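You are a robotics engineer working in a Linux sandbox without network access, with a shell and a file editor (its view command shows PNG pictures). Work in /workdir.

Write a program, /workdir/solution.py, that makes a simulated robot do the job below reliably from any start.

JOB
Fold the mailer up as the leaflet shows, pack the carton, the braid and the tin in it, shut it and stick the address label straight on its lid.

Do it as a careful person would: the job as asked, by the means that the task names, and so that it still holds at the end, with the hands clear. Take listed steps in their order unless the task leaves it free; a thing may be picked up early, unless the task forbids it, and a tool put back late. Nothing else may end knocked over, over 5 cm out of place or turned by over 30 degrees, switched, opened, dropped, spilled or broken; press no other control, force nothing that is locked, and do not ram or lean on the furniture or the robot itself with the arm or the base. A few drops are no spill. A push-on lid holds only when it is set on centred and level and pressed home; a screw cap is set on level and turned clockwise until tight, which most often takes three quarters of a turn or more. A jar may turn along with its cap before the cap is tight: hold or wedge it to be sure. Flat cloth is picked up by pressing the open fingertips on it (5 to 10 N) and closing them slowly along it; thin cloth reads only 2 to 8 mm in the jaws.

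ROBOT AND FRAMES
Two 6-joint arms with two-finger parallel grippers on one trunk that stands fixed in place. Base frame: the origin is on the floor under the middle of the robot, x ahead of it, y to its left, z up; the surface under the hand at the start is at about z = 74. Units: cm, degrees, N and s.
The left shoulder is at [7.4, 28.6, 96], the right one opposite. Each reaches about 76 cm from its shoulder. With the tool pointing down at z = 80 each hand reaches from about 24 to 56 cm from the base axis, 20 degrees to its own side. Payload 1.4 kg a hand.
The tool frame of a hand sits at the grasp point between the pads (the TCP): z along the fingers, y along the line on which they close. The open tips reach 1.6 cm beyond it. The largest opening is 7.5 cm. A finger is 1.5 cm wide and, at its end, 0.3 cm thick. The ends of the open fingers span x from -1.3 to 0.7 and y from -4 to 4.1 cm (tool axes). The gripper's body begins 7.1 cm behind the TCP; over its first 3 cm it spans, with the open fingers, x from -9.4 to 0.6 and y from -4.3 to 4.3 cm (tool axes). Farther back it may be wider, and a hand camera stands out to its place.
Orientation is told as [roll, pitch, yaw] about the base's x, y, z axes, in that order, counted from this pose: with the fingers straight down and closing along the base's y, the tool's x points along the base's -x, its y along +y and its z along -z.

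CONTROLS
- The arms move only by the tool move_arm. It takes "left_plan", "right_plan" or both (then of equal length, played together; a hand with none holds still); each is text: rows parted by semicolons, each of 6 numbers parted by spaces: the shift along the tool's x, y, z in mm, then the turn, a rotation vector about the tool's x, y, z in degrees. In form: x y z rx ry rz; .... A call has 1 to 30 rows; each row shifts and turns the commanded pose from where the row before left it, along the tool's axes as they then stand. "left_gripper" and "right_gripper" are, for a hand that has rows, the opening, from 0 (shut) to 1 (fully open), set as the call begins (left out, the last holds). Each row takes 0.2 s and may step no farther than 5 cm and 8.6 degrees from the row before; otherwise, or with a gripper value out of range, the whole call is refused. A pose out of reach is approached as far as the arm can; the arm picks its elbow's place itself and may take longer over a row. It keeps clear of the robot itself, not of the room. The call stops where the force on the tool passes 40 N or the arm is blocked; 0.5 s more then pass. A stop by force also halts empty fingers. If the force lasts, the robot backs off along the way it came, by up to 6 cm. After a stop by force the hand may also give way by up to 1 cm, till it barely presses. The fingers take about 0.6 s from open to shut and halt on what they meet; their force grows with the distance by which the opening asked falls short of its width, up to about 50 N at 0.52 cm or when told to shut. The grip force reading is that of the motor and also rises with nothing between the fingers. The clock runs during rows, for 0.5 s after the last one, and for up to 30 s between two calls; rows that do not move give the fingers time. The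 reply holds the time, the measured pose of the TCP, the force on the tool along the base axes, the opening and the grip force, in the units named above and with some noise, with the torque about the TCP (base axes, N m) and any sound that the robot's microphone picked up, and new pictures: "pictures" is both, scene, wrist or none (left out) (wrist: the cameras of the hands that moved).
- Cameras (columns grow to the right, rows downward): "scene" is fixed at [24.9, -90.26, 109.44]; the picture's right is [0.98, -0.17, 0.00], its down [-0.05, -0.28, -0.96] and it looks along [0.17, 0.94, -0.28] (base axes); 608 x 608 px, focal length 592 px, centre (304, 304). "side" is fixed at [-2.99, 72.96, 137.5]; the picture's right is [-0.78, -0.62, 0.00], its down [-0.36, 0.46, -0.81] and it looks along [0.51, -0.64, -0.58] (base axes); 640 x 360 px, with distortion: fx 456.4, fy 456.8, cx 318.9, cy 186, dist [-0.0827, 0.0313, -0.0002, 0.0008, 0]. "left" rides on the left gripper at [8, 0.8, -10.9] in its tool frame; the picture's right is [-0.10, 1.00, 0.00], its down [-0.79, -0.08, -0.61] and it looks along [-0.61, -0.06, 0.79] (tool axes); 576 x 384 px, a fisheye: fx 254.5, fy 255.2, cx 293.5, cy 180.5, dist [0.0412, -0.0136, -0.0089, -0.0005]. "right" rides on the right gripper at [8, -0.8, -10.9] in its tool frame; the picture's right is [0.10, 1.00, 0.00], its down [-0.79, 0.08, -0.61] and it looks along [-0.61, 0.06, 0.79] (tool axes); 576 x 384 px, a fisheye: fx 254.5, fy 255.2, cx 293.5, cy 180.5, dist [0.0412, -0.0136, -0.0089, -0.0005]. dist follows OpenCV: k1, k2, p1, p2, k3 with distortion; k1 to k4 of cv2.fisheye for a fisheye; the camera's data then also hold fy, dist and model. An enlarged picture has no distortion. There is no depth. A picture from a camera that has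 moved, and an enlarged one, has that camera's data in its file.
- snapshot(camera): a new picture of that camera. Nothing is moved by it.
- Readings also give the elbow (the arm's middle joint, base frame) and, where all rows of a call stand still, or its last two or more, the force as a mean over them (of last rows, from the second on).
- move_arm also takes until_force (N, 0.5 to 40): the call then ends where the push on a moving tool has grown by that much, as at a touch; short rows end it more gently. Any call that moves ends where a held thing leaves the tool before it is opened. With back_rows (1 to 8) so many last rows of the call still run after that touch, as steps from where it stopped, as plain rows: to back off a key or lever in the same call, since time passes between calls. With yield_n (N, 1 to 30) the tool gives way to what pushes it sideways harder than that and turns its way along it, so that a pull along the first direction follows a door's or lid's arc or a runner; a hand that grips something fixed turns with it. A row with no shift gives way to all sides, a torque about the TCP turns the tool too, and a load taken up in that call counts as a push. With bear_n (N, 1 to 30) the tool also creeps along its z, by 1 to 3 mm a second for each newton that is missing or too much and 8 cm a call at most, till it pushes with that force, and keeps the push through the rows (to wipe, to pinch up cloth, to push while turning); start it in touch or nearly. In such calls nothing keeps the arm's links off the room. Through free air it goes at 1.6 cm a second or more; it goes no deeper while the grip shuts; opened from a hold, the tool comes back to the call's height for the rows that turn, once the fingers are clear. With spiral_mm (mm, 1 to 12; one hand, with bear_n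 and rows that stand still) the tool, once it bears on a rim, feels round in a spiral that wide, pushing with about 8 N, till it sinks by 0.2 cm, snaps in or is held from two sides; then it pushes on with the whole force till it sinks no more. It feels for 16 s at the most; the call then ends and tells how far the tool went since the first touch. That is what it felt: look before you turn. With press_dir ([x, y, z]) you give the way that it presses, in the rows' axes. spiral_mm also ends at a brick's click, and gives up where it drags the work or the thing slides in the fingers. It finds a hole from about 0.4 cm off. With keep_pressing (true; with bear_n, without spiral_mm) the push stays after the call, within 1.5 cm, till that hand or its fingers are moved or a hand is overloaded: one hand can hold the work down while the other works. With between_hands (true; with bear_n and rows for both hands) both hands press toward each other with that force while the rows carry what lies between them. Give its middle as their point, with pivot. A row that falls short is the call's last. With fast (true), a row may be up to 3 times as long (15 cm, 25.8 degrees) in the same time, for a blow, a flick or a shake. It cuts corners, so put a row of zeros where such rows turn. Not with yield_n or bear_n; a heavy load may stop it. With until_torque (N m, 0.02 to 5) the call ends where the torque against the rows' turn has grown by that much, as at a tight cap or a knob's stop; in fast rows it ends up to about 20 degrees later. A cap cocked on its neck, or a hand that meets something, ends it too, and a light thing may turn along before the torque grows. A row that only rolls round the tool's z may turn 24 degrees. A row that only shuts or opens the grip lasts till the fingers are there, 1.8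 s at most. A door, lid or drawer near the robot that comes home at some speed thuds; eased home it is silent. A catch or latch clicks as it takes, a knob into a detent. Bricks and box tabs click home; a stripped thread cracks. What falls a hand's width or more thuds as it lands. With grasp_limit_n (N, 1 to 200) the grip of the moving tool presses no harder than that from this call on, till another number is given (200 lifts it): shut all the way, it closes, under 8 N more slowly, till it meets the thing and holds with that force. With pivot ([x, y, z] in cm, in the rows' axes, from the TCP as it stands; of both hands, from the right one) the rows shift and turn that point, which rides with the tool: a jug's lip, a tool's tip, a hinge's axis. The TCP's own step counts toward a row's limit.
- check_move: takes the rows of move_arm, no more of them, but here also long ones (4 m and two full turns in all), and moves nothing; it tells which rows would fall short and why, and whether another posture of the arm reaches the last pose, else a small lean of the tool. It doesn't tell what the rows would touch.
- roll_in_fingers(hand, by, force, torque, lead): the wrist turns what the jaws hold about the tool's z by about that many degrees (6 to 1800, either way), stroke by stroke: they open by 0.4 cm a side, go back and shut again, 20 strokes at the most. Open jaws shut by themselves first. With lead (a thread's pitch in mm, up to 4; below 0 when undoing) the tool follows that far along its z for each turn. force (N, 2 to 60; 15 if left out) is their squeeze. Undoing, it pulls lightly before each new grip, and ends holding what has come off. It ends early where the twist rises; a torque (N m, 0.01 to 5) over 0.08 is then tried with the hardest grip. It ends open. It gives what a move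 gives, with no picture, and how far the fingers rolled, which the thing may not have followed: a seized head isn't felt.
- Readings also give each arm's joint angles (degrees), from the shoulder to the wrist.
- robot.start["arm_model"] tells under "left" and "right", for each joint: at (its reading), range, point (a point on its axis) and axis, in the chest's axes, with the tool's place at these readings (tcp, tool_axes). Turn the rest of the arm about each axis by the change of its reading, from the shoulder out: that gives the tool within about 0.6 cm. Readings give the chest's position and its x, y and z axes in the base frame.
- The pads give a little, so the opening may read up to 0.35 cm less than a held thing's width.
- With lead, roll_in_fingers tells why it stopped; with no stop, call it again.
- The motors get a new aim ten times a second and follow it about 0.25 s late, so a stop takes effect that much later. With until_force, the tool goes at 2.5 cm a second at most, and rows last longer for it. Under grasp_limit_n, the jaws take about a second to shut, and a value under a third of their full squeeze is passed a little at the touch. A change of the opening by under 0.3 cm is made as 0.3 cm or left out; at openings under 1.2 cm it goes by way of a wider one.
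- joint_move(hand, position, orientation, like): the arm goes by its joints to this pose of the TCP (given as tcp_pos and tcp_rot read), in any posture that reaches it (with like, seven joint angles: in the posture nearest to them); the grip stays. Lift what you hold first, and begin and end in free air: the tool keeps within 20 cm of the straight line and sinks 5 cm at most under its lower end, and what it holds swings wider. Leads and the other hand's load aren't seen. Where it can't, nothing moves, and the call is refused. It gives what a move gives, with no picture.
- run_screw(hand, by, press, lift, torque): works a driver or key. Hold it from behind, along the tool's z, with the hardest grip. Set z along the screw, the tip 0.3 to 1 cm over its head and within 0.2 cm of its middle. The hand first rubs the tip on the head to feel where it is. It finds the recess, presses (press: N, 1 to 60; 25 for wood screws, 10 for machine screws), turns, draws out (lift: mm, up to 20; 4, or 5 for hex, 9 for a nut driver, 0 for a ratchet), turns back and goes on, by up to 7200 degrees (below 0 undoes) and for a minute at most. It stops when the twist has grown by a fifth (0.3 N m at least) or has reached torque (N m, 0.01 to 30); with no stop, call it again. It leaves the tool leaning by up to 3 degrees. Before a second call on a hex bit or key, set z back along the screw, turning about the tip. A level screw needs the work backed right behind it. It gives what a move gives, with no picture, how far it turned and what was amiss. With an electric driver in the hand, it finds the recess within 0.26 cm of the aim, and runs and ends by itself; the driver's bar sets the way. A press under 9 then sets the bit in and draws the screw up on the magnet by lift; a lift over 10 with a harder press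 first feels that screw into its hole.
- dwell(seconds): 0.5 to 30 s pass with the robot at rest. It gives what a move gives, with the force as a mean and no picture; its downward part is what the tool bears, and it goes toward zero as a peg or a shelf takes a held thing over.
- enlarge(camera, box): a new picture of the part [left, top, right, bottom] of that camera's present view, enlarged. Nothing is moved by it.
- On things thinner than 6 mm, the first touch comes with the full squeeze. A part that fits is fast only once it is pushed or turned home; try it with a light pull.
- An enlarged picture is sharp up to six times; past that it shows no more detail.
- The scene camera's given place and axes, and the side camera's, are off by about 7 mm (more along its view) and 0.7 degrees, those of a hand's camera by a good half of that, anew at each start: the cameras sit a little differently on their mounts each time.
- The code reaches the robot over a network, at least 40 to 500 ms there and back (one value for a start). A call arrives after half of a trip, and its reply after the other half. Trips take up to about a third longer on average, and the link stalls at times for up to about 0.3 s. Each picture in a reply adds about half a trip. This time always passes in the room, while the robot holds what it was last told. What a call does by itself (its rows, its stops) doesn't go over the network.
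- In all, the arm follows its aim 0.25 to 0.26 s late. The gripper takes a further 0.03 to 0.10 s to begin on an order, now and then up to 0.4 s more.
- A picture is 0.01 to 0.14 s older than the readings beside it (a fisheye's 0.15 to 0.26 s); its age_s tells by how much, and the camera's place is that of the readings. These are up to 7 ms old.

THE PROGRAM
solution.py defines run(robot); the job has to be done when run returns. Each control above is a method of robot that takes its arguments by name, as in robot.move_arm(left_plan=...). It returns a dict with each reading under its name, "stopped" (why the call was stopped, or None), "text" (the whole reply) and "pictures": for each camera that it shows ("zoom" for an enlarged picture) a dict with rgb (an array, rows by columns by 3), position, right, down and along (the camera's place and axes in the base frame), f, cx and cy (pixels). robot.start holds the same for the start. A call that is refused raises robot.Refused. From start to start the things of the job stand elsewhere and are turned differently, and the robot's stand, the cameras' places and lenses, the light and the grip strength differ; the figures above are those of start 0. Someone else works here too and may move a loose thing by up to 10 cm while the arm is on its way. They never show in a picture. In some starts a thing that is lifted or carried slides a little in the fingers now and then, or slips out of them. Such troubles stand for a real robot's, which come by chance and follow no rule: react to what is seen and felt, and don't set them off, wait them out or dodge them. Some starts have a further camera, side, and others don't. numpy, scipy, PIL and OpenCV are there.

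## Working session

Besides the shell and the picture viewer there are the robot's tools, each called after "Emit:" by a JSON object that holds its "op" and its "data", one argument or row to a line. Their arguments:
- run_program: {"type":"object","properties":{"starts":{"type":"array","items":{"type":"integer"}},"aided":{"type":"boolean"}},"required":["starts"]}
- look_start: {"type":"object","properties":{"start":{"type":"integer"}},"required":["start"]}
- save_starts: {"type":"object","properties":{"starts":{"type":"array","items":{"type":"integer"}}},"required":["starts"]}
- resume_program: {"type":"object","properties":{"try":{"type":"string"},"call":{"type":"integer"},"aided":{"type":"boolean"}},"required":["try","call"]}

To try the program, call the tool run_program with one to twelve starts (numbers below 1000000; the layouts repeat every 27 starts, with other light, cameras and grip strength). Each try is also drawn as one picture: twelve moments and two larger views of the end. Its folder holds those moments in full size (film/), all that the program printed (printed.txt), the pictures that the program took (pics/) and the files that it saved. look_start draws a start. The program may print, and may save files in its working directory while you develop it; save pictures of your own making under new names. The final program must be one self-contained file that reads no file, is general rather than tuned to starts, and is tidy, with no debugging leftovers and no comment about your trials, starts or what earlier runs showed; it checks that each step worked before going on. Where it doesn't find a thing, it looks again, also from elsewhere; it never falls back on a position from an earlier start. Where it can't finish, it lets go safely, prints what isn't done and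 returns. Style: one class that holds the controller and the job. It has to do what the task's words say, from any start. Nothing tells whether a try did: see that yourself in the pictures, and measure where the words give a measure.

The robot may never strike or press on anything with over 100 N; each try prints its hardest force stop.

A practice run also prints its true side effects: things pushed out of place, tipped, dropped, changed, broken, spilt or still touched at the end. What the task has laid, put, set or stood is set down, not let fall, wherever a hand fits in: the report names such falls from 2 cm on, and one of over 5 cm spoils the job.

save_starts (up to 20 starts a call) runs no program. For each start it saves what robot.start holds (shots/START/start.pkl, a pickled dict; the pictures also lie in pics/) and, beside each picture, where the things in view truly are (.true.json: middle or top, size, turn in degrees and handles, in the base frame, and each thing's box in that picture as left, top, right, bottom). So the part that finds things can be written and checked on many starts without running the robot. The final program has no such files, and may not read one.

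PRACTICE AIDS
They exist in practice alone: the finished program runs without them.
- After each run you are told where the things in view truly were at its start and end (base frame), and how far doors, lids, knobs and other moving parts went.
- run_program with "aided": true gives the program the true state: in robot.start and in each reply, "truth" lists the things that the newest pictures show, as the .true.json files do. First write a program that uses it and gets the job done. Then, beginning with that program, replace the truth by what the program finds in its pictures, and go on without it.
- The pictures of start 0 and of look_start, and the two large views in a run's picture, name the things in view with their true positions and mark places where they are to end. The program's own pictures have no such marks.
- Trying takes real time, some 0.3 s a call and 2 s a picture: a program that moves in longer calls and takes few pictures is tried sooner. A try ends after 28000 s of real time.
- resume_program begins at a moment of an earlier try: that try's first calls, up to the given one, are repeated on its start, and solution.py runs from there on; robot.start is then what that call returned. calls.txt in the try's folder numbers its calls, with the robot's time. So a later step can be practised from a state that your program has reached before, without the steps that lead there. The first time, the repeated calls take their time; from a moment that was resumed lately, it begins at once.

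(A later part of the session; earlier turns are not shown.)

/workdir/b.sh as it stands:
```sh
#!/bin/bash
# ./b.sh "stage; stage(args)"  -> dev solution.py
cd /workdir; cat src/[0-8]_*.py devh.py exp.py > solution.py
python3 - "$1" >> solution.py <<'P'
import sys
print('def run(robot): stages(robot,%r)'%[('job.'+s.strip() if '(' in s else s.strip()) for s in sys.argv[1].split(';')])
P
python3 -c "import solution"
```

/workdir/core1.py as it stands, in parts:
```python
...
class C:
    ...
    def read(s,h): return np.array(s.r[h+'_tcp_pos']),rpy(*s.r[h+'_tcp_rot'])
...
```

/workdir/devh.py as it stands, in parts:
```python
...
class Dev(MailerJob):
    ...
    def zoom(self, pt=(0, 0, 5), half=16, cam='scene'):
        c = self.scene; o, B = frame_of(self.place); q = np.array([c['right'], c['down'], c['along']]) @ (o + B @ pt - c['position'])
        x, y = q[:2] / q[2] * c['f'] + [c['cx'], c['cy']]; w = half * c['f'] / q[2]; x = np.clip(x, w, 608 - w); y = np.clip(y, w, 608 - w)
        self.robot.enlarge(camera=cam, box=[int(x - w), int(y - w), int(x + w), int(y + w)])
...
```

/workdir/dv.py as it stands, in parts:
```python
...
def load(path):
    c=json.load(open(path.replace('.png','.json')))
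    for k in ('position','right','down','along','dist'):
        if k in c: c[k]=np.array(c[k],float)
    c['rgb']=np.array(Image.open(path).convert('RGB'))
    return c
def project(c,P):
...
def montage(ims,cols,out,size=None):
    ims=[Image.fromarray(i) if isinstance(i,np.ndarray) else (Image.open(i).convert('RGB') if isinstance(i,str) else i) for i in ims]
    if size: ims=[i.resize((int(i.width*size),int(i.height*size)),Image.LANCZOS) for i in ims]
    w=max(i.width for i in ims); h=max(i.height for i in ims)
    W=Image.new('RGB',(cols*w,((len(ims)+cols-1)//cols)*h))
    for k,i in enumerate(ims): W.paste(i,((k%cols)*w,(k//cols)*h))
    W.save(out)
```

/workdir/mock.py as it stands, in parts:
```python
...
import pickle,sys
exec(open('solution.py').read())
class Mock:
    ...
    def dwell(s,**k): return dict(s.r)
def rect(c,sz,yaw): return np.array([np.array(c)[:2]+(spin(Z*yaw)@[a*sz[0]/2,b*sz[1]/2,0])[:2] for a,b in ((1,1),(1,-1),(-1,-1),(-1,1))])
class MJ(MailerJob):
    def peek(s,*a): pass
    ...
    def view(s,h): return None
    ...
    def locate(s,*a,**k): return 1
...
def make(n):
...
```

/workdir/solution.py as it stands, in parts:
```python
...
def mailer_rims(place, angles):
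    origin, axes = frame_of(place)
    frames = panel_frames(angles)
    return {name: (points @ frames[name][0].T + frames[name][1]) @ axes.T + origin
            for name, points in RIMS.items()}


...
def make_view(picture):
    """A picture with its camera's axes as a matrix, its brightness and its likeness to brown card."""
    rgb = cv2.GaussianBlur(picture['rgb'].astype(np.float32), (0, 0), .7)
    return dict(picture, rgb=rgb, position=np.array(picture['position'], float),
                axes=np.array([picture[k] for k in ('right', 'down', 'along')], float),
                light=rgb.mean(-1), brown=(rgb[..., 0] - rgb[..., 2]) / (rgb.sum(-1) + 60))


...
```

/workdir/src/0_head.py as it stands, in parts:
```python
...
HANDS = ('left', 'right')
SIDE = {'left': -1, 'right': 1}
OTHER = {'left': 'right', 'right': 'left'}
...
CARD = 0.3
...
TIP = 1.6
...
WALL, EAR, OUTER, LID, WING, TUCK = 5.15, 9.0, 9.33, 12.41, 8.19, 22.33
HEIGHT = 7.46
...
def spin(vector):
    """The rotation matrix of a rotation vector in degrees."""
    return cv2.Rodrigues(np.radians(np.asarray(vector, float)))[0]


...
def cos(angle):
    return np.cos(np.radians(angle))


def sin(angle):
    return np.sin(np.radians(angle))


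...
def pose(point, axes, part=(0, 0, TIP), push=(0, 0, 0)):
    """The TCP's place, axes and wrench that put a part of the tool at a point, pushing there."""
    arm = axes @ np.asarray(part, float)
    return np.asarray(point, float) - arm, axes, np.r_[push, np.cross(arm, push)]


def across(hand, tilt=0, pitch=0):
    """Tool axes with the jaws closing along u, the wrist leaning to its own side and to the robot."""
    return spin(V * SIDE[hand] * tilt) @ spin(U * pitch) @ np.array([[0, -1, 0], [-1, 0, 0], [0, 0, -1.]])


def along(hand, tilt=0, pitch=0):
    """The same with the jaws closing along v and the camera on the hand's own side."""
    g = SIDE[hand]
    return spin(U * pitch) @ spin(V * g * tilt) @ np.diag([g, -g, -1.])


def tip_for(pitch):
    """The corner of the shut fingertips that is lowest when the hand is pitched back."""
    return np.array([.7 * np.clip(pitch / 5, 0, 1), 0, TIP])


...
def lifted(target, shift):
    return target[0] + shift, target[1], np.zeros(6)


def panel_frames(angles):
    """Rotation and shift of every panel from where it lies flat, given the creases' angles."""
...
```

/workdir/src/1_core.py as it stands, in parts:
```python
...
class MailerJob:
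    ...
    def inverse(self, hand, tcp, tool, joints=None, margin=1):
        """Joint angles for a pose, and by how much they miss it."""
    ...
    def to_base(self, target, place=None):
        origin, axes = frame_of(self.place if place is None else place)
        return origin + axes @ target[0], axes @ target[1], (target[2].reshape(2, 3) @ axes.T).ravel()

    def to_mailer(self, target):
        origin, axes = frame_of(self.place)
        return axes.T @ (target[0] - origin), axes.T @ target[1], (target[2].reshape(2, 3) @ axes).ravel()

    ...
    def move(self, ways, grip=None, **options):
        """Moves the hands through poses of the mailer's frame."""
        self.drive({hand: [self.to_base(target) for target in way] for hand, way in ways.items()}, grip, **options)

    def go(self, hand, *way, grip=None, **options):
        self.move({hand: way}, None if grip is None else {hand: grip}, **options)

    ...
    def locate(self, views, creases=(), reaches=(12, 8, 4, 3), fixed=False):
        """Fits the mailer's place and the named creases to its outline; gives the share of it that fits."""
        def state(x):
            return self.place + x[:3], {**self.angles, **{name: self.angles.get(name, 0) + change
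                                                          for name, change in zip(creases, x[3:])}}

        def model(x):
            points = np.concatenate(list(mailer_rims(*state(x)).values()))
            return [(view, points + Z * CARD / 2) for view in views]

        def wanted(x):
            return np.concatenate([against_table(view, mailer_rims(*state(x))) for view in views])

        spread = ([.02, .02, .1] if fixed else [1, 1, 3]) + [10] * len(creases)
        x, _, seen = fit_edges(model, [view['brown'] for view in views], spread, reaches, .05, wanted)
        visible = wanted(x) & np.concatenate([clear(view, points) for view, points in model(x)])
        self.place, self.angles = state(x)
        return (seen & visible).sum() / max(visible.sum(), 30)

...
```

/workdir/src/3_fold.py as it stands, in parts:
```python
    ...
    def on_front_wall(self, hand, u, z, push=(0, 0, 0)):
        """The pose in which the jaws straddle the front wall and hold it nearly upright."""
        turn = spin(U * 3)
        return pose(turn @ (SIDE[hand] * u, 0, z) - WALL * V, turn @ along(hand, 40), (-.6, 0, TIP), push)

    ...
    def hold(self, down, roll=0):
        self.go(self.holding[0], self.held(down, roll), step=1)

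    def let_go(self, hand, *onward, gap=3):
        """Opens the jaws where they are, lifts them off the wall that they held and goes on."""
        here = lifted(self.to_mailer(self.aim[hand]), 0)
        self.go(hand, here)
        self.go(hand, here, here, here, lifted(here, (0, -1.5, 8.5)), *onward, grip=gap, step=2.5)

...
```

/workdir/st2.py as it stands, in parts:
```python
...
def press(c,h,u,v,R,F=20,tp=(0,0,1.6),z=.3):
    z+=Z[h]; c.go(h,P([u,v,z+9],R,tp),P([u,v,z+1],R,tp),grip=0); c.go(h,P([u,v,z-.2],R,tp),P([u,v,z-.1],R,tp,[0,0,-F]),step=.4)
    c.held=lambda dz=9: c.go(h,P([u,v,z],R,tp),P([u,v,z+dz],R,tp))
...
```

```bash
cd /workdir
cat > ov.py <<'E'
import pickle,sys,glob
exec(open('solution.py').read())
from dv import montage
def kept(run=None):
    K=pickle.load(open((run or sorted(glob.glob('runs/*'))[-1])+'/kept.pkl','rb'))
    return [dict(k,**{n:x for n,x in make_view(dict(k,right=k['axes'][0],down=k['axes'][1],along=k['axes'][2])).items() if n in('light','brown','rgb')},raw=k['rgb']) for k in K]
def tstate(v,base={}):
    T={t['name']:t for t in v['truth']}; A=dict(base)
    for n,t in T.items():
        if 'now' in t: A[n[7:].replace(' wall top',' top').replace(' wall','').replace('lid wing','wing').replace('tuck flap','tuck')]=t['now']
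    return (np.r_[T['mailer']['centre'][:2],T['mailer']['yaw']] if 'mailer' in T else None),A
def over(v,place,A,col=(0,255,0),im=None,s=2):
    im=cv2.resize(v['raw'],None,fx=s,fy=s,interpolation=cv2.INTER_CUBIC) if im is None else im
    for P in mailer_rims(place,A).values():
        for q in project(v,P[:,0]): cv2.circle(im,(int((q[0]+.5)*s),int((q[1]+.5)*s)),1,col,-1)
    return im
E
python3 - <<'E'
exec(open('ov.py').read())
ims=[]
for v in kept():
    p,A=tstate(v,v['angles']); print(p,{k:round(x) for k,x in A.items()}); ims.append(over(v,p,A,s=1.3))
montage(ims+[sorted(glob.glob('runs/061_start2/film/*'))[-1]],2,'v/m.png')
E
```

```text
[ 36.9  10.1 -88. ] {'right back ear': 89, 'left back ear': 92, 'front': 88, 'left front ear': 100, 'right front ear': 89, 'right outer': 90, 'right top': 86, 'right inner': 95, 'back': 86, 'left wing': 0, 'right wing': 0}
[ 38.1  -1.6 -90. ] {'right back ear': 89, 'left back ear': 92, 'front': 88, 'left front ear': 100, 'right front ear': 89, 'right outer': 90, 'right top': 86, 'right inner': 95, 'back': 86, 'lid': 0, 'right wing': 0}
```

View /workdir/v/m.png

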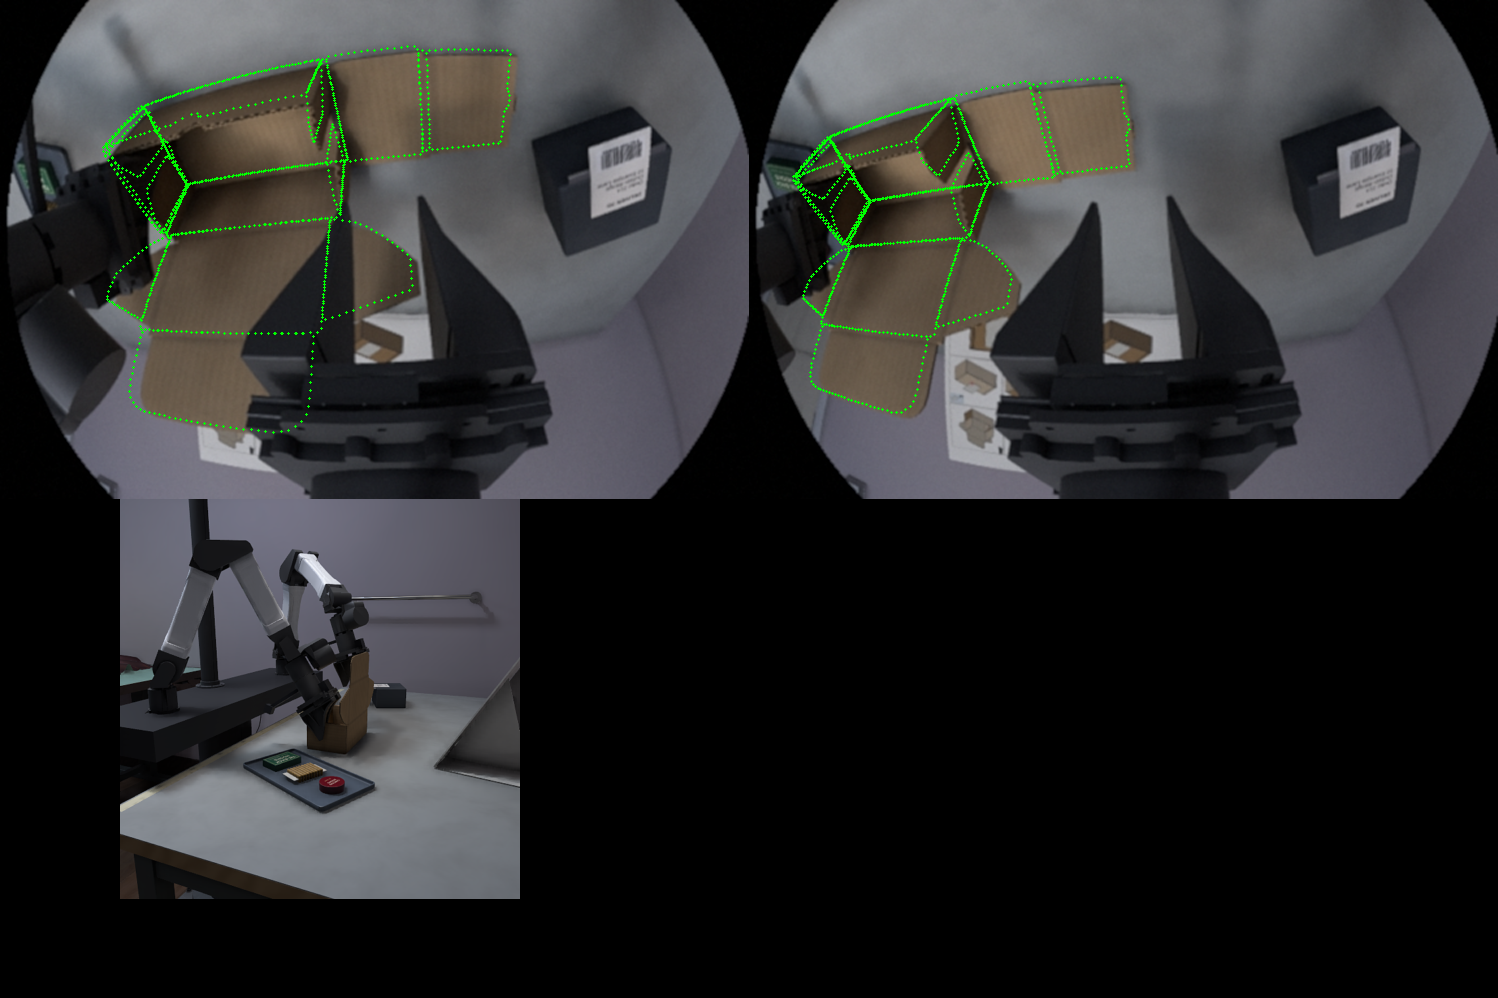

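```bash
cd /workdir && for r in 046 050 052; do grep -E "== (loc|cal)|^   T" runs/${r}_start2/log.txt | sed -e 's/  */ /g' | awk '/^ T/{t=$0; sub(/.*\[\[/,"[",t); next} {print substr($0,1,230), " TRUE", t}'; done
```

```text
== cal 6 0.56 [-0.84 -0.21 -1.11 -0.49 0.13 1.7 0.05 -0.03 0.16 0.27 0.12 -0.05 0.05 0.18 0.42 0.46] [ 1.47 -0.66 -0.79 -3.32 1.22 2.35 0.47 0.04 -0.62 -0.32 0.24 0.13 0.05 0.18 0.41 0.46] [ 39.92 3.36 -24.36]  TRUE [39.3, 2.9, 74.1], -25.0, 0]
== cal 2 0.72 [-0.97 -0.18 -1.17 -0.53 0.17 1.67 0.05 -0.02 0.17 0.27 0.13 -0.06 0.05 0.18 0.43 0.47] [ 1.54 -0.54 -0.91 -3.36 1.28 2.48 0.48 0.04 -0.62 -0.33 0.24 0.1 0.05 0.18 0.4 0.47] [ 40. 3.42 -24.33 37.25 9.98 -75.11]  TRUE [36.6, 9.5, 74.2], -76.0, 0]
== cal 2 0.91 [-0.9 -0.12 -1.2 -0.61 0.18 1.73 0.06 -0.01 0.16 0.28 0.12 -0.04 0.05 0.19 0.44 0.47] [ 1.44 -0.65 -0.76 -3.41 1.31 2.52 0.48 0.03 -0.63 -0.33 0.24 0.11 0.05 0.18 0.4 0.48] [ 40.02 3.34 -24.41 37.27 9.91 -75.19 36.77  TRUE [36.1, 10.2, 74.1], -89.0, 0]
== cal 8 0.86 [-0.85 -0.2 -1. -0.72 0.32 1.86 0.07 0. 0.12 0.35 0.19 -0. 0.04 0.18 0.44 0.44] [ 1.5 -0.62 -0.97 -3.13 1.5 2.52 0.46 0.02 -0.63 -0.42 0.32 0.1 0.05 0.16 0.39 0.48] [ 39.99 3.36 -24.35 37.25 9.92 -75.12 36.74 10.66 -  TRUE [36.1, 10.2, 74.1], -89.0, 0]
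== loc 0.78 [ 36.69 10.47 -88.52] {'right back ear': 91}  TRUE [36.1, 9.8, 74.2], -89.0, 0]
== loc 0.77 [ 36.6 10.94 -88.56] {'left back ear': 92}  TRUE [36.0, 10.3, 74.2], -89.0, 0]
== loc 0.75 [ 36.4 10.45 -88.34] {'front': 89}  TRUE [35.8, 10.1, 74.1], -89.0, 0]
== loc 0.77 [ 36.5 10.66 -89.16] {'front': 86, 'left front ear': 105}  TRUE [35.9, 10.0, 74.2], -90.0, 0]
== loc 0.95 [ 36.72 10.39 -88.74] {'front': 86, 'right front ear': 99}  TRUE [36.1, 9.9, 74.2], -90.0, 0]
```

```bash
cd /workdir; ls v/ | head -50; ls runs/00[1-5]*/pics | head -40
```

```text
m.png
m2.png
runs/003_start6/pics:
000_left.json
000_left.png
000_right.json
000_right.png
000_scene.json
000_scene.png
000_side.json
000_side.png
001_zoom.json
001_zoom.png
002_zoom.json
002_zoom.png
003_zoom.json
003_zoom.png
004_zoom.json
004_zoom.png
005_zoom.json
005_zoom.png
006_zoom.json
006_zoom.png
007_zoom.json
007_zoom.png

runs/004_start11/pics:
000_left.json
000_left.png
000_right.json
000_right.png
000_scene.json
000_scene.png
000_side.json
000_side.png

runs/005_start5/pics:
000_left.json
000_left.png
000_right.json
000_right.png
000_scene.json
```

```bash
cd /workdir && python3 - <<'E'
from dv import *
fs=sorted(glob.glob('runs/003_start6/pics/*zoom.png'))
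montage(fs,4,'v/m.png',.5)
print([Image.open(f).size for f in fs])
E
```

```text
[(608, 608), (608, 608), (608, 608), (608, 608), (608, 608), (608, 608), (608, 608)]
```

View /workdir/v/m.png

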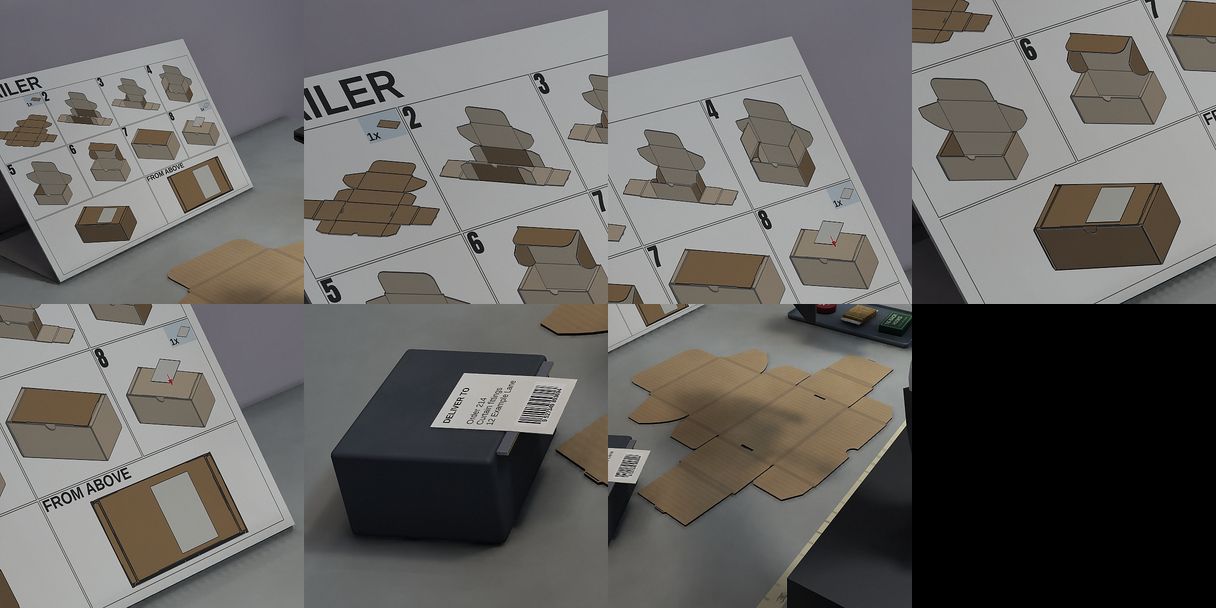

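```bash
cd /workdir
python3 - <<'E'
s=open('src/1_core.py').read()
s=s.replace("""        self.place, self.angles = state(x)
        return""","""        holding = self.holding and self.to_base(self.holding[1])
        self.place, self.angles = state(x)
        self.holding = self.holding and (self.holding[0], self.to_mailer(holding))
        return""")
open('src/1_core.py','w').write(s)
E
cat > src/5_lid.py <<'E'

    # ------------------------------------------------------------ shutting the lid

    def on_panel(self, name, point, axes, part=(0, 0, TIP), **angles):
        """A pose that rides on the lid or its tuck: the point as on the flat blank, the axes as for an upright panel."""
        turn, shift = panel_frames({**self.angles, **angles})[name]
        return pose(shift + turn @ point, turn @ spin(-90 * U) @ axes, part)

    def take_by_front(self, hand):
        """Pinches the front wall and presses the box down by it."""
        self.go(hand, self.on_front_wall(hand, 3, 11), grip=4)
        self.go(hand, self.on_front_wall(hand, 3, 4.5), step=2)
        self.go(hand, self.on_front_wall(hand, 3, 4.5), grip=0, hold=4, grasp_limit_n=200)
        self.holding = hand, self.on_front_wall(hand, 3, 4.5)
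        self.hold(8)

    def crease_tuck(self, hand):
        """Pinches the tuck from the side and rolls it over."""
        def at(angle, out=0):
            return self.on_panel('tuck', (SIDE[hand] * (4.7 + out), TUCK + 2.2, 0), along(hand, 70), tuck=angle)

        self.go(hand, pose((SIDE[hand] * 15, -2, 19), along(hand, 40)), at(0, 7), grip=5)
        self.go(hand, at(0), step=2)
        self.go(hand, at(0), grip=0, hold=4, grasp_limit_n=200)
        self.peek(hand)
        self.go(hand, *[at(a) for a in range(15, 121, 15)], hold=2)
        self.peek(hand)
        self.zoom((0, 0, 10))
        self.go(hand, *[at(a) for a in range(105, 59, -15)])
        self.go(hand, at(60), at(60), at(60), at(60, 7), grip=4)
        self.angles['tuck'] = 60

    def crease_wing(self, hand):
        """Sweeps a wing inward and pinches it flat on the lid, so that it springs back square to it."""
        g, gap, radius, s = SIDE[hand], 5.5, 3.6, LID + 5.5

        def at(angle, out=0):
            return self.on_panel('lid', (g * (WING + radius * cos(angle) + out), s, radius * sin(angle)), along(hand, 72),
                                 (0, g * gap / 2, TIP))

        pinch = self.on_panel('lid', (g * (WING - 2.8), s, .15), along(hand, 72))
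        self.go(hand, at(-35, 6), grip=gap)
        self.go(hand, *[at(a) for a in range(-35, 136, 17)], step=1)
        self.peek(hand)
        self.go(hand, pinch, grip=0, hold=4, step=.5, grasp_limit_n=25)
        self.peek(hand)
        self.zoom((0, 0, 10))
        self.go(hand, pinch, *[at(a) for a in range(135, 74, -15)], at(75, 5), grip=gap, step=1.5)
        self.angles[f'{hand} wing'] = 90
        self.peek(hand)
E
cat > exp.py <<'E'
def x2(self):
    self.go('left', pose((-13, -3, 16), across('left', 0, 12)), grip=7.5)
    self.angles['lid'] = 0; self.angles['back'] = 86.5
    self.locate([self.view('left')], ['lid'], (20, 12, 8, 4, 3))
def x3(self, hand):
    self.let_go(hand, pose((SIDE[hand] * 14, -4, 16), along(hand, 20))); self.holding = None
Dev.x2 = x2; Dev.x3 = x3
E
cp stages.txt stages0.txt
./b.sh "$(cat stages.txt)"; sed -i "s/^def rect(c,sz/for _n in dir(Dev):\n    if _n[0]=='x': setattr(MailerJob,_n,getattr(Dev,_n))\ndef rect(c,sz/" mock.py
export OMP_NUM_THREADS=1 OPENBLAS_NUM_THREADS=1; python3 mock.py "-square_up; -raise_back_wall; -change_hands; x2; crease_tuck('left'); crease_wing('left'); x3('right'); take_by_front('left'); crease_wing('right')" "[0,2,4,7,21,22]"
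```

```text
0 [ 37.   3. -90.] [crease_tuck('left')] a pose is out of the left hand's reach crease_tuck:1057 go:549 move:546 drive:513 plan:532 command_for:487 t=72
2 [ 37.  10. -90.] [crease_tuck('left')] a pose is out of the left hand's reach crease_tuck:1057 go:549 move:546 drive:513 plan:532 command_for:487 t=73
4 [ 37.    0.  -92.5] [crease_tuck('left')] a pose is out of the left hand's reach crease_tuck:1057 go:549 move:546 drive:513 plan:532 command_for:487 t=71
7 [ 37.    1.5 -90. ] [crease_tuck('left')] a pose is out of the left hand's reach crease_tuck:1057 go:549 move:546 drive:513 plan:532 command_for:487 t=70
21 [ 36.2   7.5 -90. ] [crease_tuck('left')] a pose is out of the left hand's reach crease_tuck:1057 go:549 move:546 drive:513 plan:532 command_for:487 t=71
22 [ 37.   -6.5 -90. ] [crease_tuck('left')] a pose is out of the left hand's reach crease_tuck:1057 go:549 move:546 drive:513 plan:532 command_for:487 t=72
```

```bash
cd /workdir && export OMP_NUM_THREADS=1 OPENBLAS_NUM_THREADS=1; python3 - <<'E'
from mock import *
j=make(2); j.place=np.array([38,-1,-90.]); j.angles={'back':86.5,'front':88}
print(j.arms['left']['range'].T)
hand='left'
def show(t,q=None):
    q,e=j.inverse(hand,*j.to_base(t)[:2],q); return q,e
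for tilt in (40,55,70,90,110):
  for flip in (0,):
    q=None; o=f'{tilt}: '
    for a in (0,40,80,120):
        t=j.on_panel('tuck',(-4.7,TUCK+2.2,0),along(hand,tilt)@spin(Z*flip),tuck=a); q,e=show(t,q); o+=f'{np.round(q).astype(int)} {e:.1f} '
    print(o)
print('flipped (camera along the tuck)')
for tilt in (50,70,90,110):
    q=None; o=f'{tilt}: '
    for a in (0,40,80,120):
        t=j.on_panel('tuck',(-4.7,TUCK+2.2,0),along(hand,tilt)@spin(Z*180),tuck=a); q,e=show(t,q); o+=f'{np.round(q).astype(int)} {e:.1f} '
    print(o)
for tilt in (50,60,72,90):
    q=None; o=f'wing {tilt}: '
    for u in (-17,-11,-5.4):
        t=j.on_panel('lid',(u,LID+5.5,0),along(hand,tilt)); q,e=show(t,q); o+=f'{np.round(q).astype(int)} {e:.1f} '
    print(o)
E
```

```text
[[-148.  -88.    2.  -88.    2. -118.]
 [ 173.  118.  175.   88.  178.  118.]]
40: [ 25  32  74  58  53 -59] 0.0 [ 34   4 125   0  74 -62] 0.0 [ 42  20 154 -74  91 -81] 0.0 [ -14  117  174  -87   86 -117] 72.2 
55: [ 20  27  88  42  38 -58] 0.0 [ 26   5 131 -12  54 -64] 0.0 [ 32  22 155 -79  66 -82] 0.0 [  30   69  174  -87   63 -105] 44.3 
70: [ 15  25 102  19  24 -50] 0.0 [ 19  12 134 -27  35 -63] 0.0 [ 22  27 151 -82  42 -82] 0.0 [  21   57  167  -87   40 -105] 30.8 
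90: [ 12  34 123 -66  12   3] 0.0 [ 13  31 134 -75  13 -37] 0.0 [ 14  37 139 -87  14 -77] 0.0 [  14   49  136  -87   14 -117] 3.4 
110: [ 11  58 127 -87  23  60] 26.6 [ 11  60 134 -87  15  54] 41.9 [12 78 53 87  9 77] 28.3 [ 11  53  87  77  11 117] 0.1 
flipped (camera along the tuck)
50: [ 14  30  97  41  41 111] 0.0 [ 17  15 130 -14  51 107] 0.0 [ 19  29 148 -76  58  95] 0.0 [ 18  55 160 -87  57  80] 27.7 
70: [ 11  33 110  12  22 117] 1.4 [ 12  29 127 -31  29 110] 0.0 [ 13  38 134 -73  32  95] 0.0 [ 13  52 132 -87  32  79] 9.9 
90: [ 11  56 116 -80  11 117] 23.2 [ 11  52 117 -78  11 117] 9.2 [ 11  49 117 -76  11 104] 0.0 [ 11  46 118 -74  11  64] 0.0 
110: [ 13 102  17  87   3   3] 27.5 [ 13  95  16  87   3 -15] 21.0 [ 13  89  14  87   3 -41] 16.0 [ 13  64  53  87  10 -54] 1.7 
wing 50: [  4  30  95  53  40 -83] 0.0 [ 13  30  97  42  41 -70] 0.0 [ 20  31  95  34  43 -59] 0.0 
wing 60: [  1  33  97  53  30 -89] 0.0 [  9  30 101  36  31 -71] 0.0 [ 17  30 102  23  33 -57] 0.0 
wing 72: [ -3  38  96  58  18 -99] 0.0 [  6  32 106  27  19 -71] 0.0 [ 14  31 111   3  22 -50] 0.0 
wing 90: [  -6   64   74   87    4 -117] 6.9 [  3  46 125 -81   3   4] 0.2 [ 11  46 123 -79  11   4] 0.0 
```

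```bash
cd /workdir && cat > src/5_lid.py <<'E'

    # ------------------------------------------------------------ shutting the lid

    def on_lid(self, point, axes, part=(0, 0, TIP), push=(0, 0, 0)):
        """A pose that rides on the lid: the point as on the flat blank, the axes as for the upright lid."""
        turn, shift = panel_frames(self.angles)['lid']
        return pose(shift + turn @ point, turn @ spin(-90 * U) @ axes, part, push)

    def pinch_lid(self, hand, out=0, push=(0, 0, 0)):
        """The pose in which the jaws straddle the lid's side, over its wing."""
        return self.on_lid((SIDE[hand] * (6.1 + out), LID + 6.2, 0), along(hand, 68), push=push)

    def take_by_lid(self, hand):
        self.go(hand, pose((SIDE[hand] * 16, -3, 18), along(hand, 30)), lifted(self.pinch_lid(hand, 11), 3 * Z), grip=5)
        self.go(hand, self.pinch_lid(hand), step=2)
        self.go(hand, self.pinch_lid(hand), grip=0, hold=4, grasp_limit_n=200)

    def crease_tuck(self, hand):
        """Pushes the tuck over while the other hand holds the lid."""
        def at(angle, up=0):
            target = self.on_lid((SIDE[hand] * 3, TUCK + 4.6 * cos(angle), 4.6 * sin(angle)), along(hand, 35), tip_for(35))
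            return lifted(target, up * Z)

        angles = range(0, 121, 15)
        self.go(hand, pose((SIDE[hand] * 17, -3, 20), along(hand, 30)), lifted(at(-22, 4), SIDE[hand] * 9 * U), at(-22), grip=0)
        self.peek(hand)
        self.move({hand: [at(a) for a in angles],
                   OTHER[hand]: [self.pinch_lid(OTHER[hand], push=(0, 4 * cos(a) * min(1, a / 15), -4)) for a in angles]}, step=1, hold=2)
        self.peek(hand)
        self.zoom((0, 0, 12))
        self.move({hand: [at(a) for a in (100, 80, 60, 45)] + [lifted(at(45, 2), SIDE[hand] * 13 * U)],
                   OTHER[hand]: [self.pinch_lid(OTHER[hand], push=-4 * Z)]}, step=2)
        self.angles['tuck'] = 60

    def by_wing(self, hand, angle, out=0, gap=5.5):
        """The pose with the front fingertip on a wing that stands at this angle."""
        g = SIDE[hand]
        return self.on_lid((g * (WING + 3.8 * cos(angle) + out), LID + 5.8, 3.8 * sin(angle)), along(hand, 68), (0, g * gap / 2, TIP))

    def crease_wing(self, hand):
        """Sweeps a wing inward and pinches it flat on the lid."""
        self.go(hand, self.by_wing(hand, -35, 6), grip=5.5)
        self.go(hand, *[self.by_wing(hand, a) for a in range(-35, 136, 17)], step=1)
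        self.peek(hand)
        self.go(hand, self.pinch_lid(hand, -.6), grip=0, hold=4, step=.5, grasp_limit_n=200)
        self.peek(hand)
        self.zoom((0, 0, 12))

    def crease_flaps(self):
        """Creases the tuck and both wings, so that they spring back to about square with the lid."""
        self.take_by_lid('left')
        self.crease_tuck('right')
        self.crease_wing('right')
        self.go('left', self.pinch_lid('left'), self.pinch_lid('left'), self.pinch_lid('left'), self.pinch_lid('left', 11), grip=4)
        self.crease_wing('left')
        self.move({hand: [self.pinch_lid(hand, -.6), *[self.by_wing(hand, a) for a in range(135, 74, -15)], self.by_wing(hand, 75, 6)]
                   for hand in HANDS}, {hand: 5.5 for hand in HANDS}, step=1.5)
        self.angles.update({'left wing': 93, 'right wing': 100})
        self.peek('left')
        self.zoom((0, 0, 12))
E
cat > exp.py <<'E'
def x2(self):
    self.go('left', pose((-13, -3, 16), across('left', 0, 12)), grip=7.5)
    self.let_go('right', pose((13, -3, 16), across('right', 0, 12))); self.holding = None
    self.angles['lid'] = 0; self.angles['back'] = 86.5
    self.locate([self.view(h) for h in HANDS], ['lid'], (20, 12, 8, 4, 3))
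Dev.x2 = x2
E
./b.sh "$(cat stages.txt)"
export OMP_NUM_THREADS=1 OPENBLAS_NUM_THREADS=1; python3 mock.py "-square_up; -raise_back_wall; -change_hands; x2; crease_flaps" "[0,2,4,7,21,22]"
```

```text
0 [ 37.   3. -90.] t=110
2 [ 37.  10. -90.] t=110
4 [ 37.    0.  -92.5] [crease_flaps] a pose is out of the right hand's reach crease_flaps:1083 crease_tuck:1056 go:549 move:546 drive:513 plan:532 command_for:487 t=75
7 [ 37.    1.5 -90. ] [crease_flaps] a pose is out of the right hand's reach crease_flaps:1083 crease_tuck:1056 go:549 move:546 drive:513 plan:532 command_for:487 t=74
21 [ 36.2   7.5 -90. ] [crease_flaps] a pose is out of the right hand's reach crease_flaps:1083 crease_tuck:1056 go:549 move:546 drive:513 plan:532 command_for:487 t=75
22 [ 37.   -6.5 -90. ] [crease_flaps] a pose is out of the right hand's reach crease_flaps:1083 crease_tuck:1056 go:549 move:546 drive:513 plan:532 command_for:487 t=76
```

```bash
cd /workdir && export OMP_NUM_THREADS=1 OPENBLAS_NUM_THREADS=1; python3 - <<'E'
from mock import *
j=make(2); j.angles={'back':86.5,'front':88}
for k in ('outer','top','inner','front ear','back ear'):
    for h in HANDS: j.angles[h+' '+k]=90
hand='right'
for pl in ((38,0,-90),(39.5,-3,-90),(39.5,3,-90)):
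  j.place=np.array(pl,float)
  for tilt,pitch in ((35,0),(35,10),(45,10),(55,0),(55,10),(35,20)):
    q=None; o=f'{pl} {tilt},{pitch}: '
    for a,up,du in ((-22,4,9),(-22,0,0),(120,0,0)):
        t=lifted(j.on_lid((3,TUCK+4.6*cos(a),4.6*sin(a)),along(hand,tilt,pitch),tip_for(35)),up*Z+du*U); q,e=j.inverse(hand,*j.to_base(t)[:2],q); o+=f'{np.round(q).astype(int)} {e:.1f} '
    print(o)
E
```

```text
(38, 0, -90) 35,0: [ 16  37  50  86  56 -71] 0.0 [ 27  42  51  72  58 -58] 0.0 [ 31  27  89  47  59 -54] 0.0 
(38, 0, -90) 35,10: [ 17  24  70  68  59 -70] 0.0 [ 29  30  71  55  63 -58] 0.0 [ 33  19 101  34  64 -53] 0.0 
(38, 0, -90) 45,10: [ 13  22  77  63  48 -73] 0.0 [ 25  26  81  45  53 -58] 0.0 [ 29  17 109  24  54 -54] 0.0 
(38, 0, -90) 55,0: [  8  30  67  74  35 -76] 0.0 [ 20  31  77  49  39 -57] 0.0 [ 23  21 106  26  40 -52] 0.0 
(38, 0, -90) 55,10: [  9  21  82  59  37 -75] 0.0 [ 21  23  89  35  42 -58] 0.0 [ 25  15 116  14  44 -53] 0.0 
(38, 0, -90) 35,20: [ 18  14  86  53  62 -70] 0.0 [ 31  21  86  40  68 -58] 0.0 [ 36  13 112  21  71 -54] 0.0 
(39.5, -3, -90) 35,0: [ 12  41  42  87  55 -76] 2.9 [ 23  43  48  76  57 -63] 0.0 [ 26  28  88  50  57 -59] 0.0 
(39.5, -3, -90) 35,10: [ 12  27  66  73  57 -75] 0.0 [ 24  31  70  58  61 -62] 0.0 [ 28  20 101  37  62 -58] 0.0 
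(39.5, -3, -90) 45,10: [  8  25  71  69  46 -79] 0.0 [ 20  27  78  50  51 -63] 0.0 [ 24  17 107  29  52 -60] 0.0 
(39.5, -3, -90) 55,0: [  4  36  59  83  35 -83] 0.0 [ 16  34  72  56  37 -63] 0.0 [ 18  23 103  33  38 -59] 0.0 
(39.5, -3, -90) 55,10: [  4  25  75  67  36 -83] 0.0 [ 17  25  86  41  40 -64] 0.0 [ 19  17 113  20  41 -60] 0.0 
(39.5, -3, -90) 35,20: [ 13  16  83  56  60 -75] 0.0 [ 26  22  86  42  65 -63] 0.0 [ 30  13 112  23  68 -59] 0.0 
(39.5, 3, -90) 35,0: [ 19  46  34  87  56 -67] 1.8 [ 29  53  31  80  58 -55] 0.0 [ 33  33  80  49  59 -51] 0.0 
(39.5, 3, -90) 35,10: [ 20  30  62  69  60 -66] 0.0 [ 31  37  59  58  64 -55] 0.0 [ 35  25  93  35  65 -51] 0.0 
(39.5, 3, -90) 45,10: [ 16  26  70  62  49 -68] 0.0 [ 28  32  72  47  54 -55] 0.0 [ 32  22 102  24  56 -51] 0.0 
(39.5, 3, -90) 55,0: [ 12  34  62  71  36 -69] 0.0 [ 23  36  69  48  40 -53] 0.0 [ 26  26 100  24  41 -48] 0.0 
(39.5, 3, -90) 55,10: [ 13  24  78  55  38 -69] 0.0 [ 24  29  82  34  44 -54] 0.0 [ 28  20 109  12  46 -50] 0.0 
(39.5, 3, -90) 35,20: [ 22  19  79  52  64 -66] 0.0 [ 33  28  77  42  69 -56] 0.0 [ 38  19 104  22  72 -52] 0.0 
```

```bash
cd /workdir && sed -i "s/(SIDE\[hand\] \* 3, TUCK + 4.6 \* cos(angle), 4.6 \* sin(angle)), along(hand, 35), tip_for(35))/(SIDE[hand] * 1.5, TUCK + 4.6 * cos(angle), 4.6 * sin(angle)), along(hand, 45, 12), tip_for(45))/" src/5_lid.py
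cat >> src/5_lid.py <<'E'

    def lid_point(self, name, u, v, lid, tuck=0):
        """Where a point on the outside of the lid or the tuck lies when these stand at the given angles."""
        turn, shift = panel_frames({**self.angles, 'lid': lid, 'tuck': tuck})[name]
        return shift + turn @ (u, v, -CARD / 2)

    def shut_lid(self):
        """Brings the lid down, squeezes the tuck in behind the front wall and presses the lid home."""
        hand, reach = 'right', 4.3

        def behind(lid, s=8, up=0, down=0):
            return pose(self.lid_point('lid', 2, LID + s, lid) + up * Z, along(hand, 25, 5), tip_for(25), -down * Z)

        def spread(tuck):
            return 2 * reach * cos(tuck / 2)

        def cage(lid, tuck, gap=None, pitch=None, up=0, s=TUCK - LID - reach, down=0):
            pitch = self.angles['back'] + lid + tuck / 2 - 180 if pitch is None else pitch
            return pose(self.lid_point('lid', 2, LID + s, lid) + up * Z, along(hand, 25, pitch),
                        (.7, -(gap or spread(tuck)) / 2, TIP), -down * Z)

        def steady(up, down=0):
            return pose((-9.1, 2, HEIGHT + .15 + up), across('left', 30, 15), tip_for(15), -down * Z)

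        self.move({'left': [lifted(steady(6), -8 * U), lifted(steady(1), -.5 * U)],
                   hand: [lifted(behind(-15, up=4), 13 * U), behind(-15)]}, {'left': 0, hand: 0})
        self.go('left', steady(0), steady(0, 9), step=.4)
        self.peek(hand)
        self.go(hand, *[behind(a) for a in range(0, 46, 15)], step=1)
        self.peek(hand)
        self.go(hand, behind(60), behind(75), step=1, hold=5)
        self.peek(hand)
        self.zoom((0, 0, 8))
        self.go(hand, behind(60), behind(45), behind(30), behind(30, up=5), step=2)
        self.peek(hand)
        self.go(hand, cage(35, 62, 7.5, -10, up=6), cage(35, 62, 7.5, -10), grip=7.5, step=2)
        self.go(hand, cage(52, 62, 7.5), step=1)
        self.peek(hand)
        self.zoom((0, 0, 8))
        for tuck in (80, 98, 116):
            self.go(hand, cage(52, tuck), grip=spread(tuck), step=.7)
            self.peek(hand)
        self.zoom((0, 0, 8))
        self.go(hand, cage(61, 116), step=.7, hold=1)
        self.peek(hand)
        self.go(hand, cage(63, 116, 6, 10), grip=6, step=1)
        self.peek(hand)
        self.go(hand, *[cage(a, 116, 7.5, 0) for a in (66, 75, 85)], grip=7.5, step=1)
        self.peek(hand)
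        self.zoom((0, 0, 8))
        self.go(hand, cage(88, 116, 7.5, 0, s=8.5), cage(92, 116, 7.5, 0, s=8.5, down=10), step=.5, hold=2)
        self.peek(hand)
        self.go(hand, *[cage(a, 116, 7.5, 0, s=8.5) for a in (90, 80, 70, 60)], step=1, hold=3)
        self.peek(hand)
        self.zoom((0, 0, 8))
E
echo "$(cat stages0.txt); x2; crease_flaps; shut_lid" > stages.txt; ./b.sh "$(cat stages.txt)"
export OMP_NUM_THREADS=1 OPENBLAS_NUM_THREADS=1; python3 mock.py "-square_up; -raise_back_wall; -change_hands; x2; crease_flaps; shut_lid" "[0,2,4,7,21,22]"
```

```text
0 [ 37.   3. -90.] t=140
2 [ 37.  10. -90.] t=140
4 [ 37.    0.  -92.5] [crease_flaps] a pose is out of the right hand's reach crease_flaps:1084 crease_wing:1073 go:549 move:546 drive:513 plan:532 command_for:487 t=87
7 [ 37.    1.5 -90. ] [crease_flaps] a pose is out of the right hand's reach crease_flaps:1084 crease_wing:1073 go:549 move:546 drive:513 plan:532 command_for:487 t=86
21 [ 36.2   7.5 -90. ] [crease_flaps] joint:0.6(r3@6) t=139
22 [ 37.   -6.5 -90. ] [crease_flaps] a pose is out of the right hand's reach crease_flaps:1084 crease_wing:1073 go:549 move:546 drive:513 plan:532 command_for:487 t=88
```

Emit:
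{"op": "resume_program", "data": {
  "try": "061_start2",
  "call": 203,
  "aided": true
}}

```text
start 2: the program ran to its end; ended at 542 s after 66 calls; force stops 0; side effects: parcel left dust is still touched; picture: runs/062_start2/film.png
truly, at the start (base frame, cm): mailer middle [39.3, 2.9, 74.1], turned -25.0 degrees; carton middle [33.9, -24.0, 75.2], turned -113.0 degrees; mailer inside top [39.5, 3.2, 74.3], turned -25.0 degrees; braid middle [41.3, -27.5, 75.2], turned -120.0 degrees; tin middle [48.8, -31.1, 75.2], turned -108.0 degrees; address label middle [38.7, 43.0, 81.5], turned -68.0 degrees; mailer left outer wall middle [27.6, 8.4, 74.1], turned to -0.0 degrees (shut 90.0, open 0.0); mailer left wall top middle [24.0, 10.2, 74.1], turned to 0.0 degrees (shut 90.0, open 0.0); mailer left inner wall middle [20.4, 11.8, 74.1], turned to 0.0 degrees (shut 90.0, open 0.0); mailer left front ear middle [25.4, -0.1, 74.1], turned to -0.0 degrees (shut 90.0, open 0.0); mailer left back ear middle [32.8, 15.5, 74.1], turned to 0.0 degrees (shut 90.0, open 0.0); mailer front wall middle [35.5, -5.0, 74.1], turned to 0.0 degrees (shut 90.0, open 0.0); mailer back wall middle [43.1, 10.8, 74.1], turned to -0.0 degrees (shut 90.0, open 0.0); mailer left lid wing middle [36.9, 23.2, 74.1], turned to 0.0 degrees (shut 90.0, open 0.0); mailer lid middle [46.8, 18.6, 74.1], turned to -0.0 degrees (shut 90.0, open 0.0); order tray middle [41.3, -27.5, 74.6], turned -116.0 degrees
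truly, at the end (base frame, cm): mailer middle [35.9, 4.7, 74.1], turned -144.0 degrees; carton middle [33.9, -24.0, 75.2], turned -113.0 degrees; mailer inside top [36.1, 4.3, 74.3], turned -144.0 degrees; braid middle [41.3, -27.5, 75.2], turned -120.0 degrees; tin middle [48.8, -31.1, 75.2], turned -108.0 degrees; address label middle [38.7, 43.0, 81.5], turned -68.0 degrees; mailer left wall top middle [43.1, 10.0, 81.5], turned to 90.0 degrees (shut 90.0, open 0.0); mailer left inner wall middle [42.8, 9.8, 77.9], turned to 89.4 degrees (shut 90.0, open 0.0); mailer left outer wall middle [43.4, 10.2, 77.8], turned to 89.6 degrees (shut 90.0, open 0.0); mailer left front ear middle [41.4, 12.3, 77.7], turned to 89.5 degrees (shut 90.0, open 0.0); mailer right lid wing middle [30.8, -1.2, 85.9], turned to 102.9 degrees (shut 90.0, open 0.0); mailer left lid wing middle [42.8, 7.4, 85.9], turned to 111.5 degrees (shut 90.0, open 0.0); mailer left back ear middle [44.8, 7.7, 77.6], turned to 89.5 degrees (shut 90.0, open 0.0); mailer lid middle [38.4, 1.2, 86.4], turned to 7.9 degrees (shut 90.0, open 0.0); mailer front wall middle [32.8, 8.8, 77.8], turned to 89.5 degrees (shut 90.0, open 0.0); mailer right wall top middle [28.6, -0.7, 81.5], turned to 85.9 degrees (shut 90.0, open 0.0)
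truly, parts that move: mailer left outer wall turns from 90 (shut) to 0 (open) degrees: -0 at the start, -0 to 90.6 on the way, 89.6 at the end; mailer left wall top turns from 90 (shut) to 0 (open) degrees: 0 at the start, 0 to 98 on the way, 90 at the end; mailer left inner wall turns from 90 (shut) to 0 (open) degrees: 0 at the start, 0 to 110.7 on the way, 89.4 at the end; mailer left front ear turns from 90 (shut) to 0 (open) degrees: -0 at the start, -0 to 100.3 on the way, 89.5 at the end; mailer left back ear turns from 90 (shut) to 0 (open) degrees: 0 at the start, 0 to 95.9 on the way, 89.5 at the end; mailer front wall turns from 90 (shut) to 0 (open) degrees: 0 at the start, 0 to 89.5 on the way, 89.5 at the end; mailer back wall turns from 90 (shut) to 0 (open) degrees: -0 at the start, -0 to 91.1 on the way, 91 at the end; mailer left lid wing turns from 90 (shut) to 0 (open) degrees: 0 at the start, 0 to 172 on the way, 111.5 at the end
```

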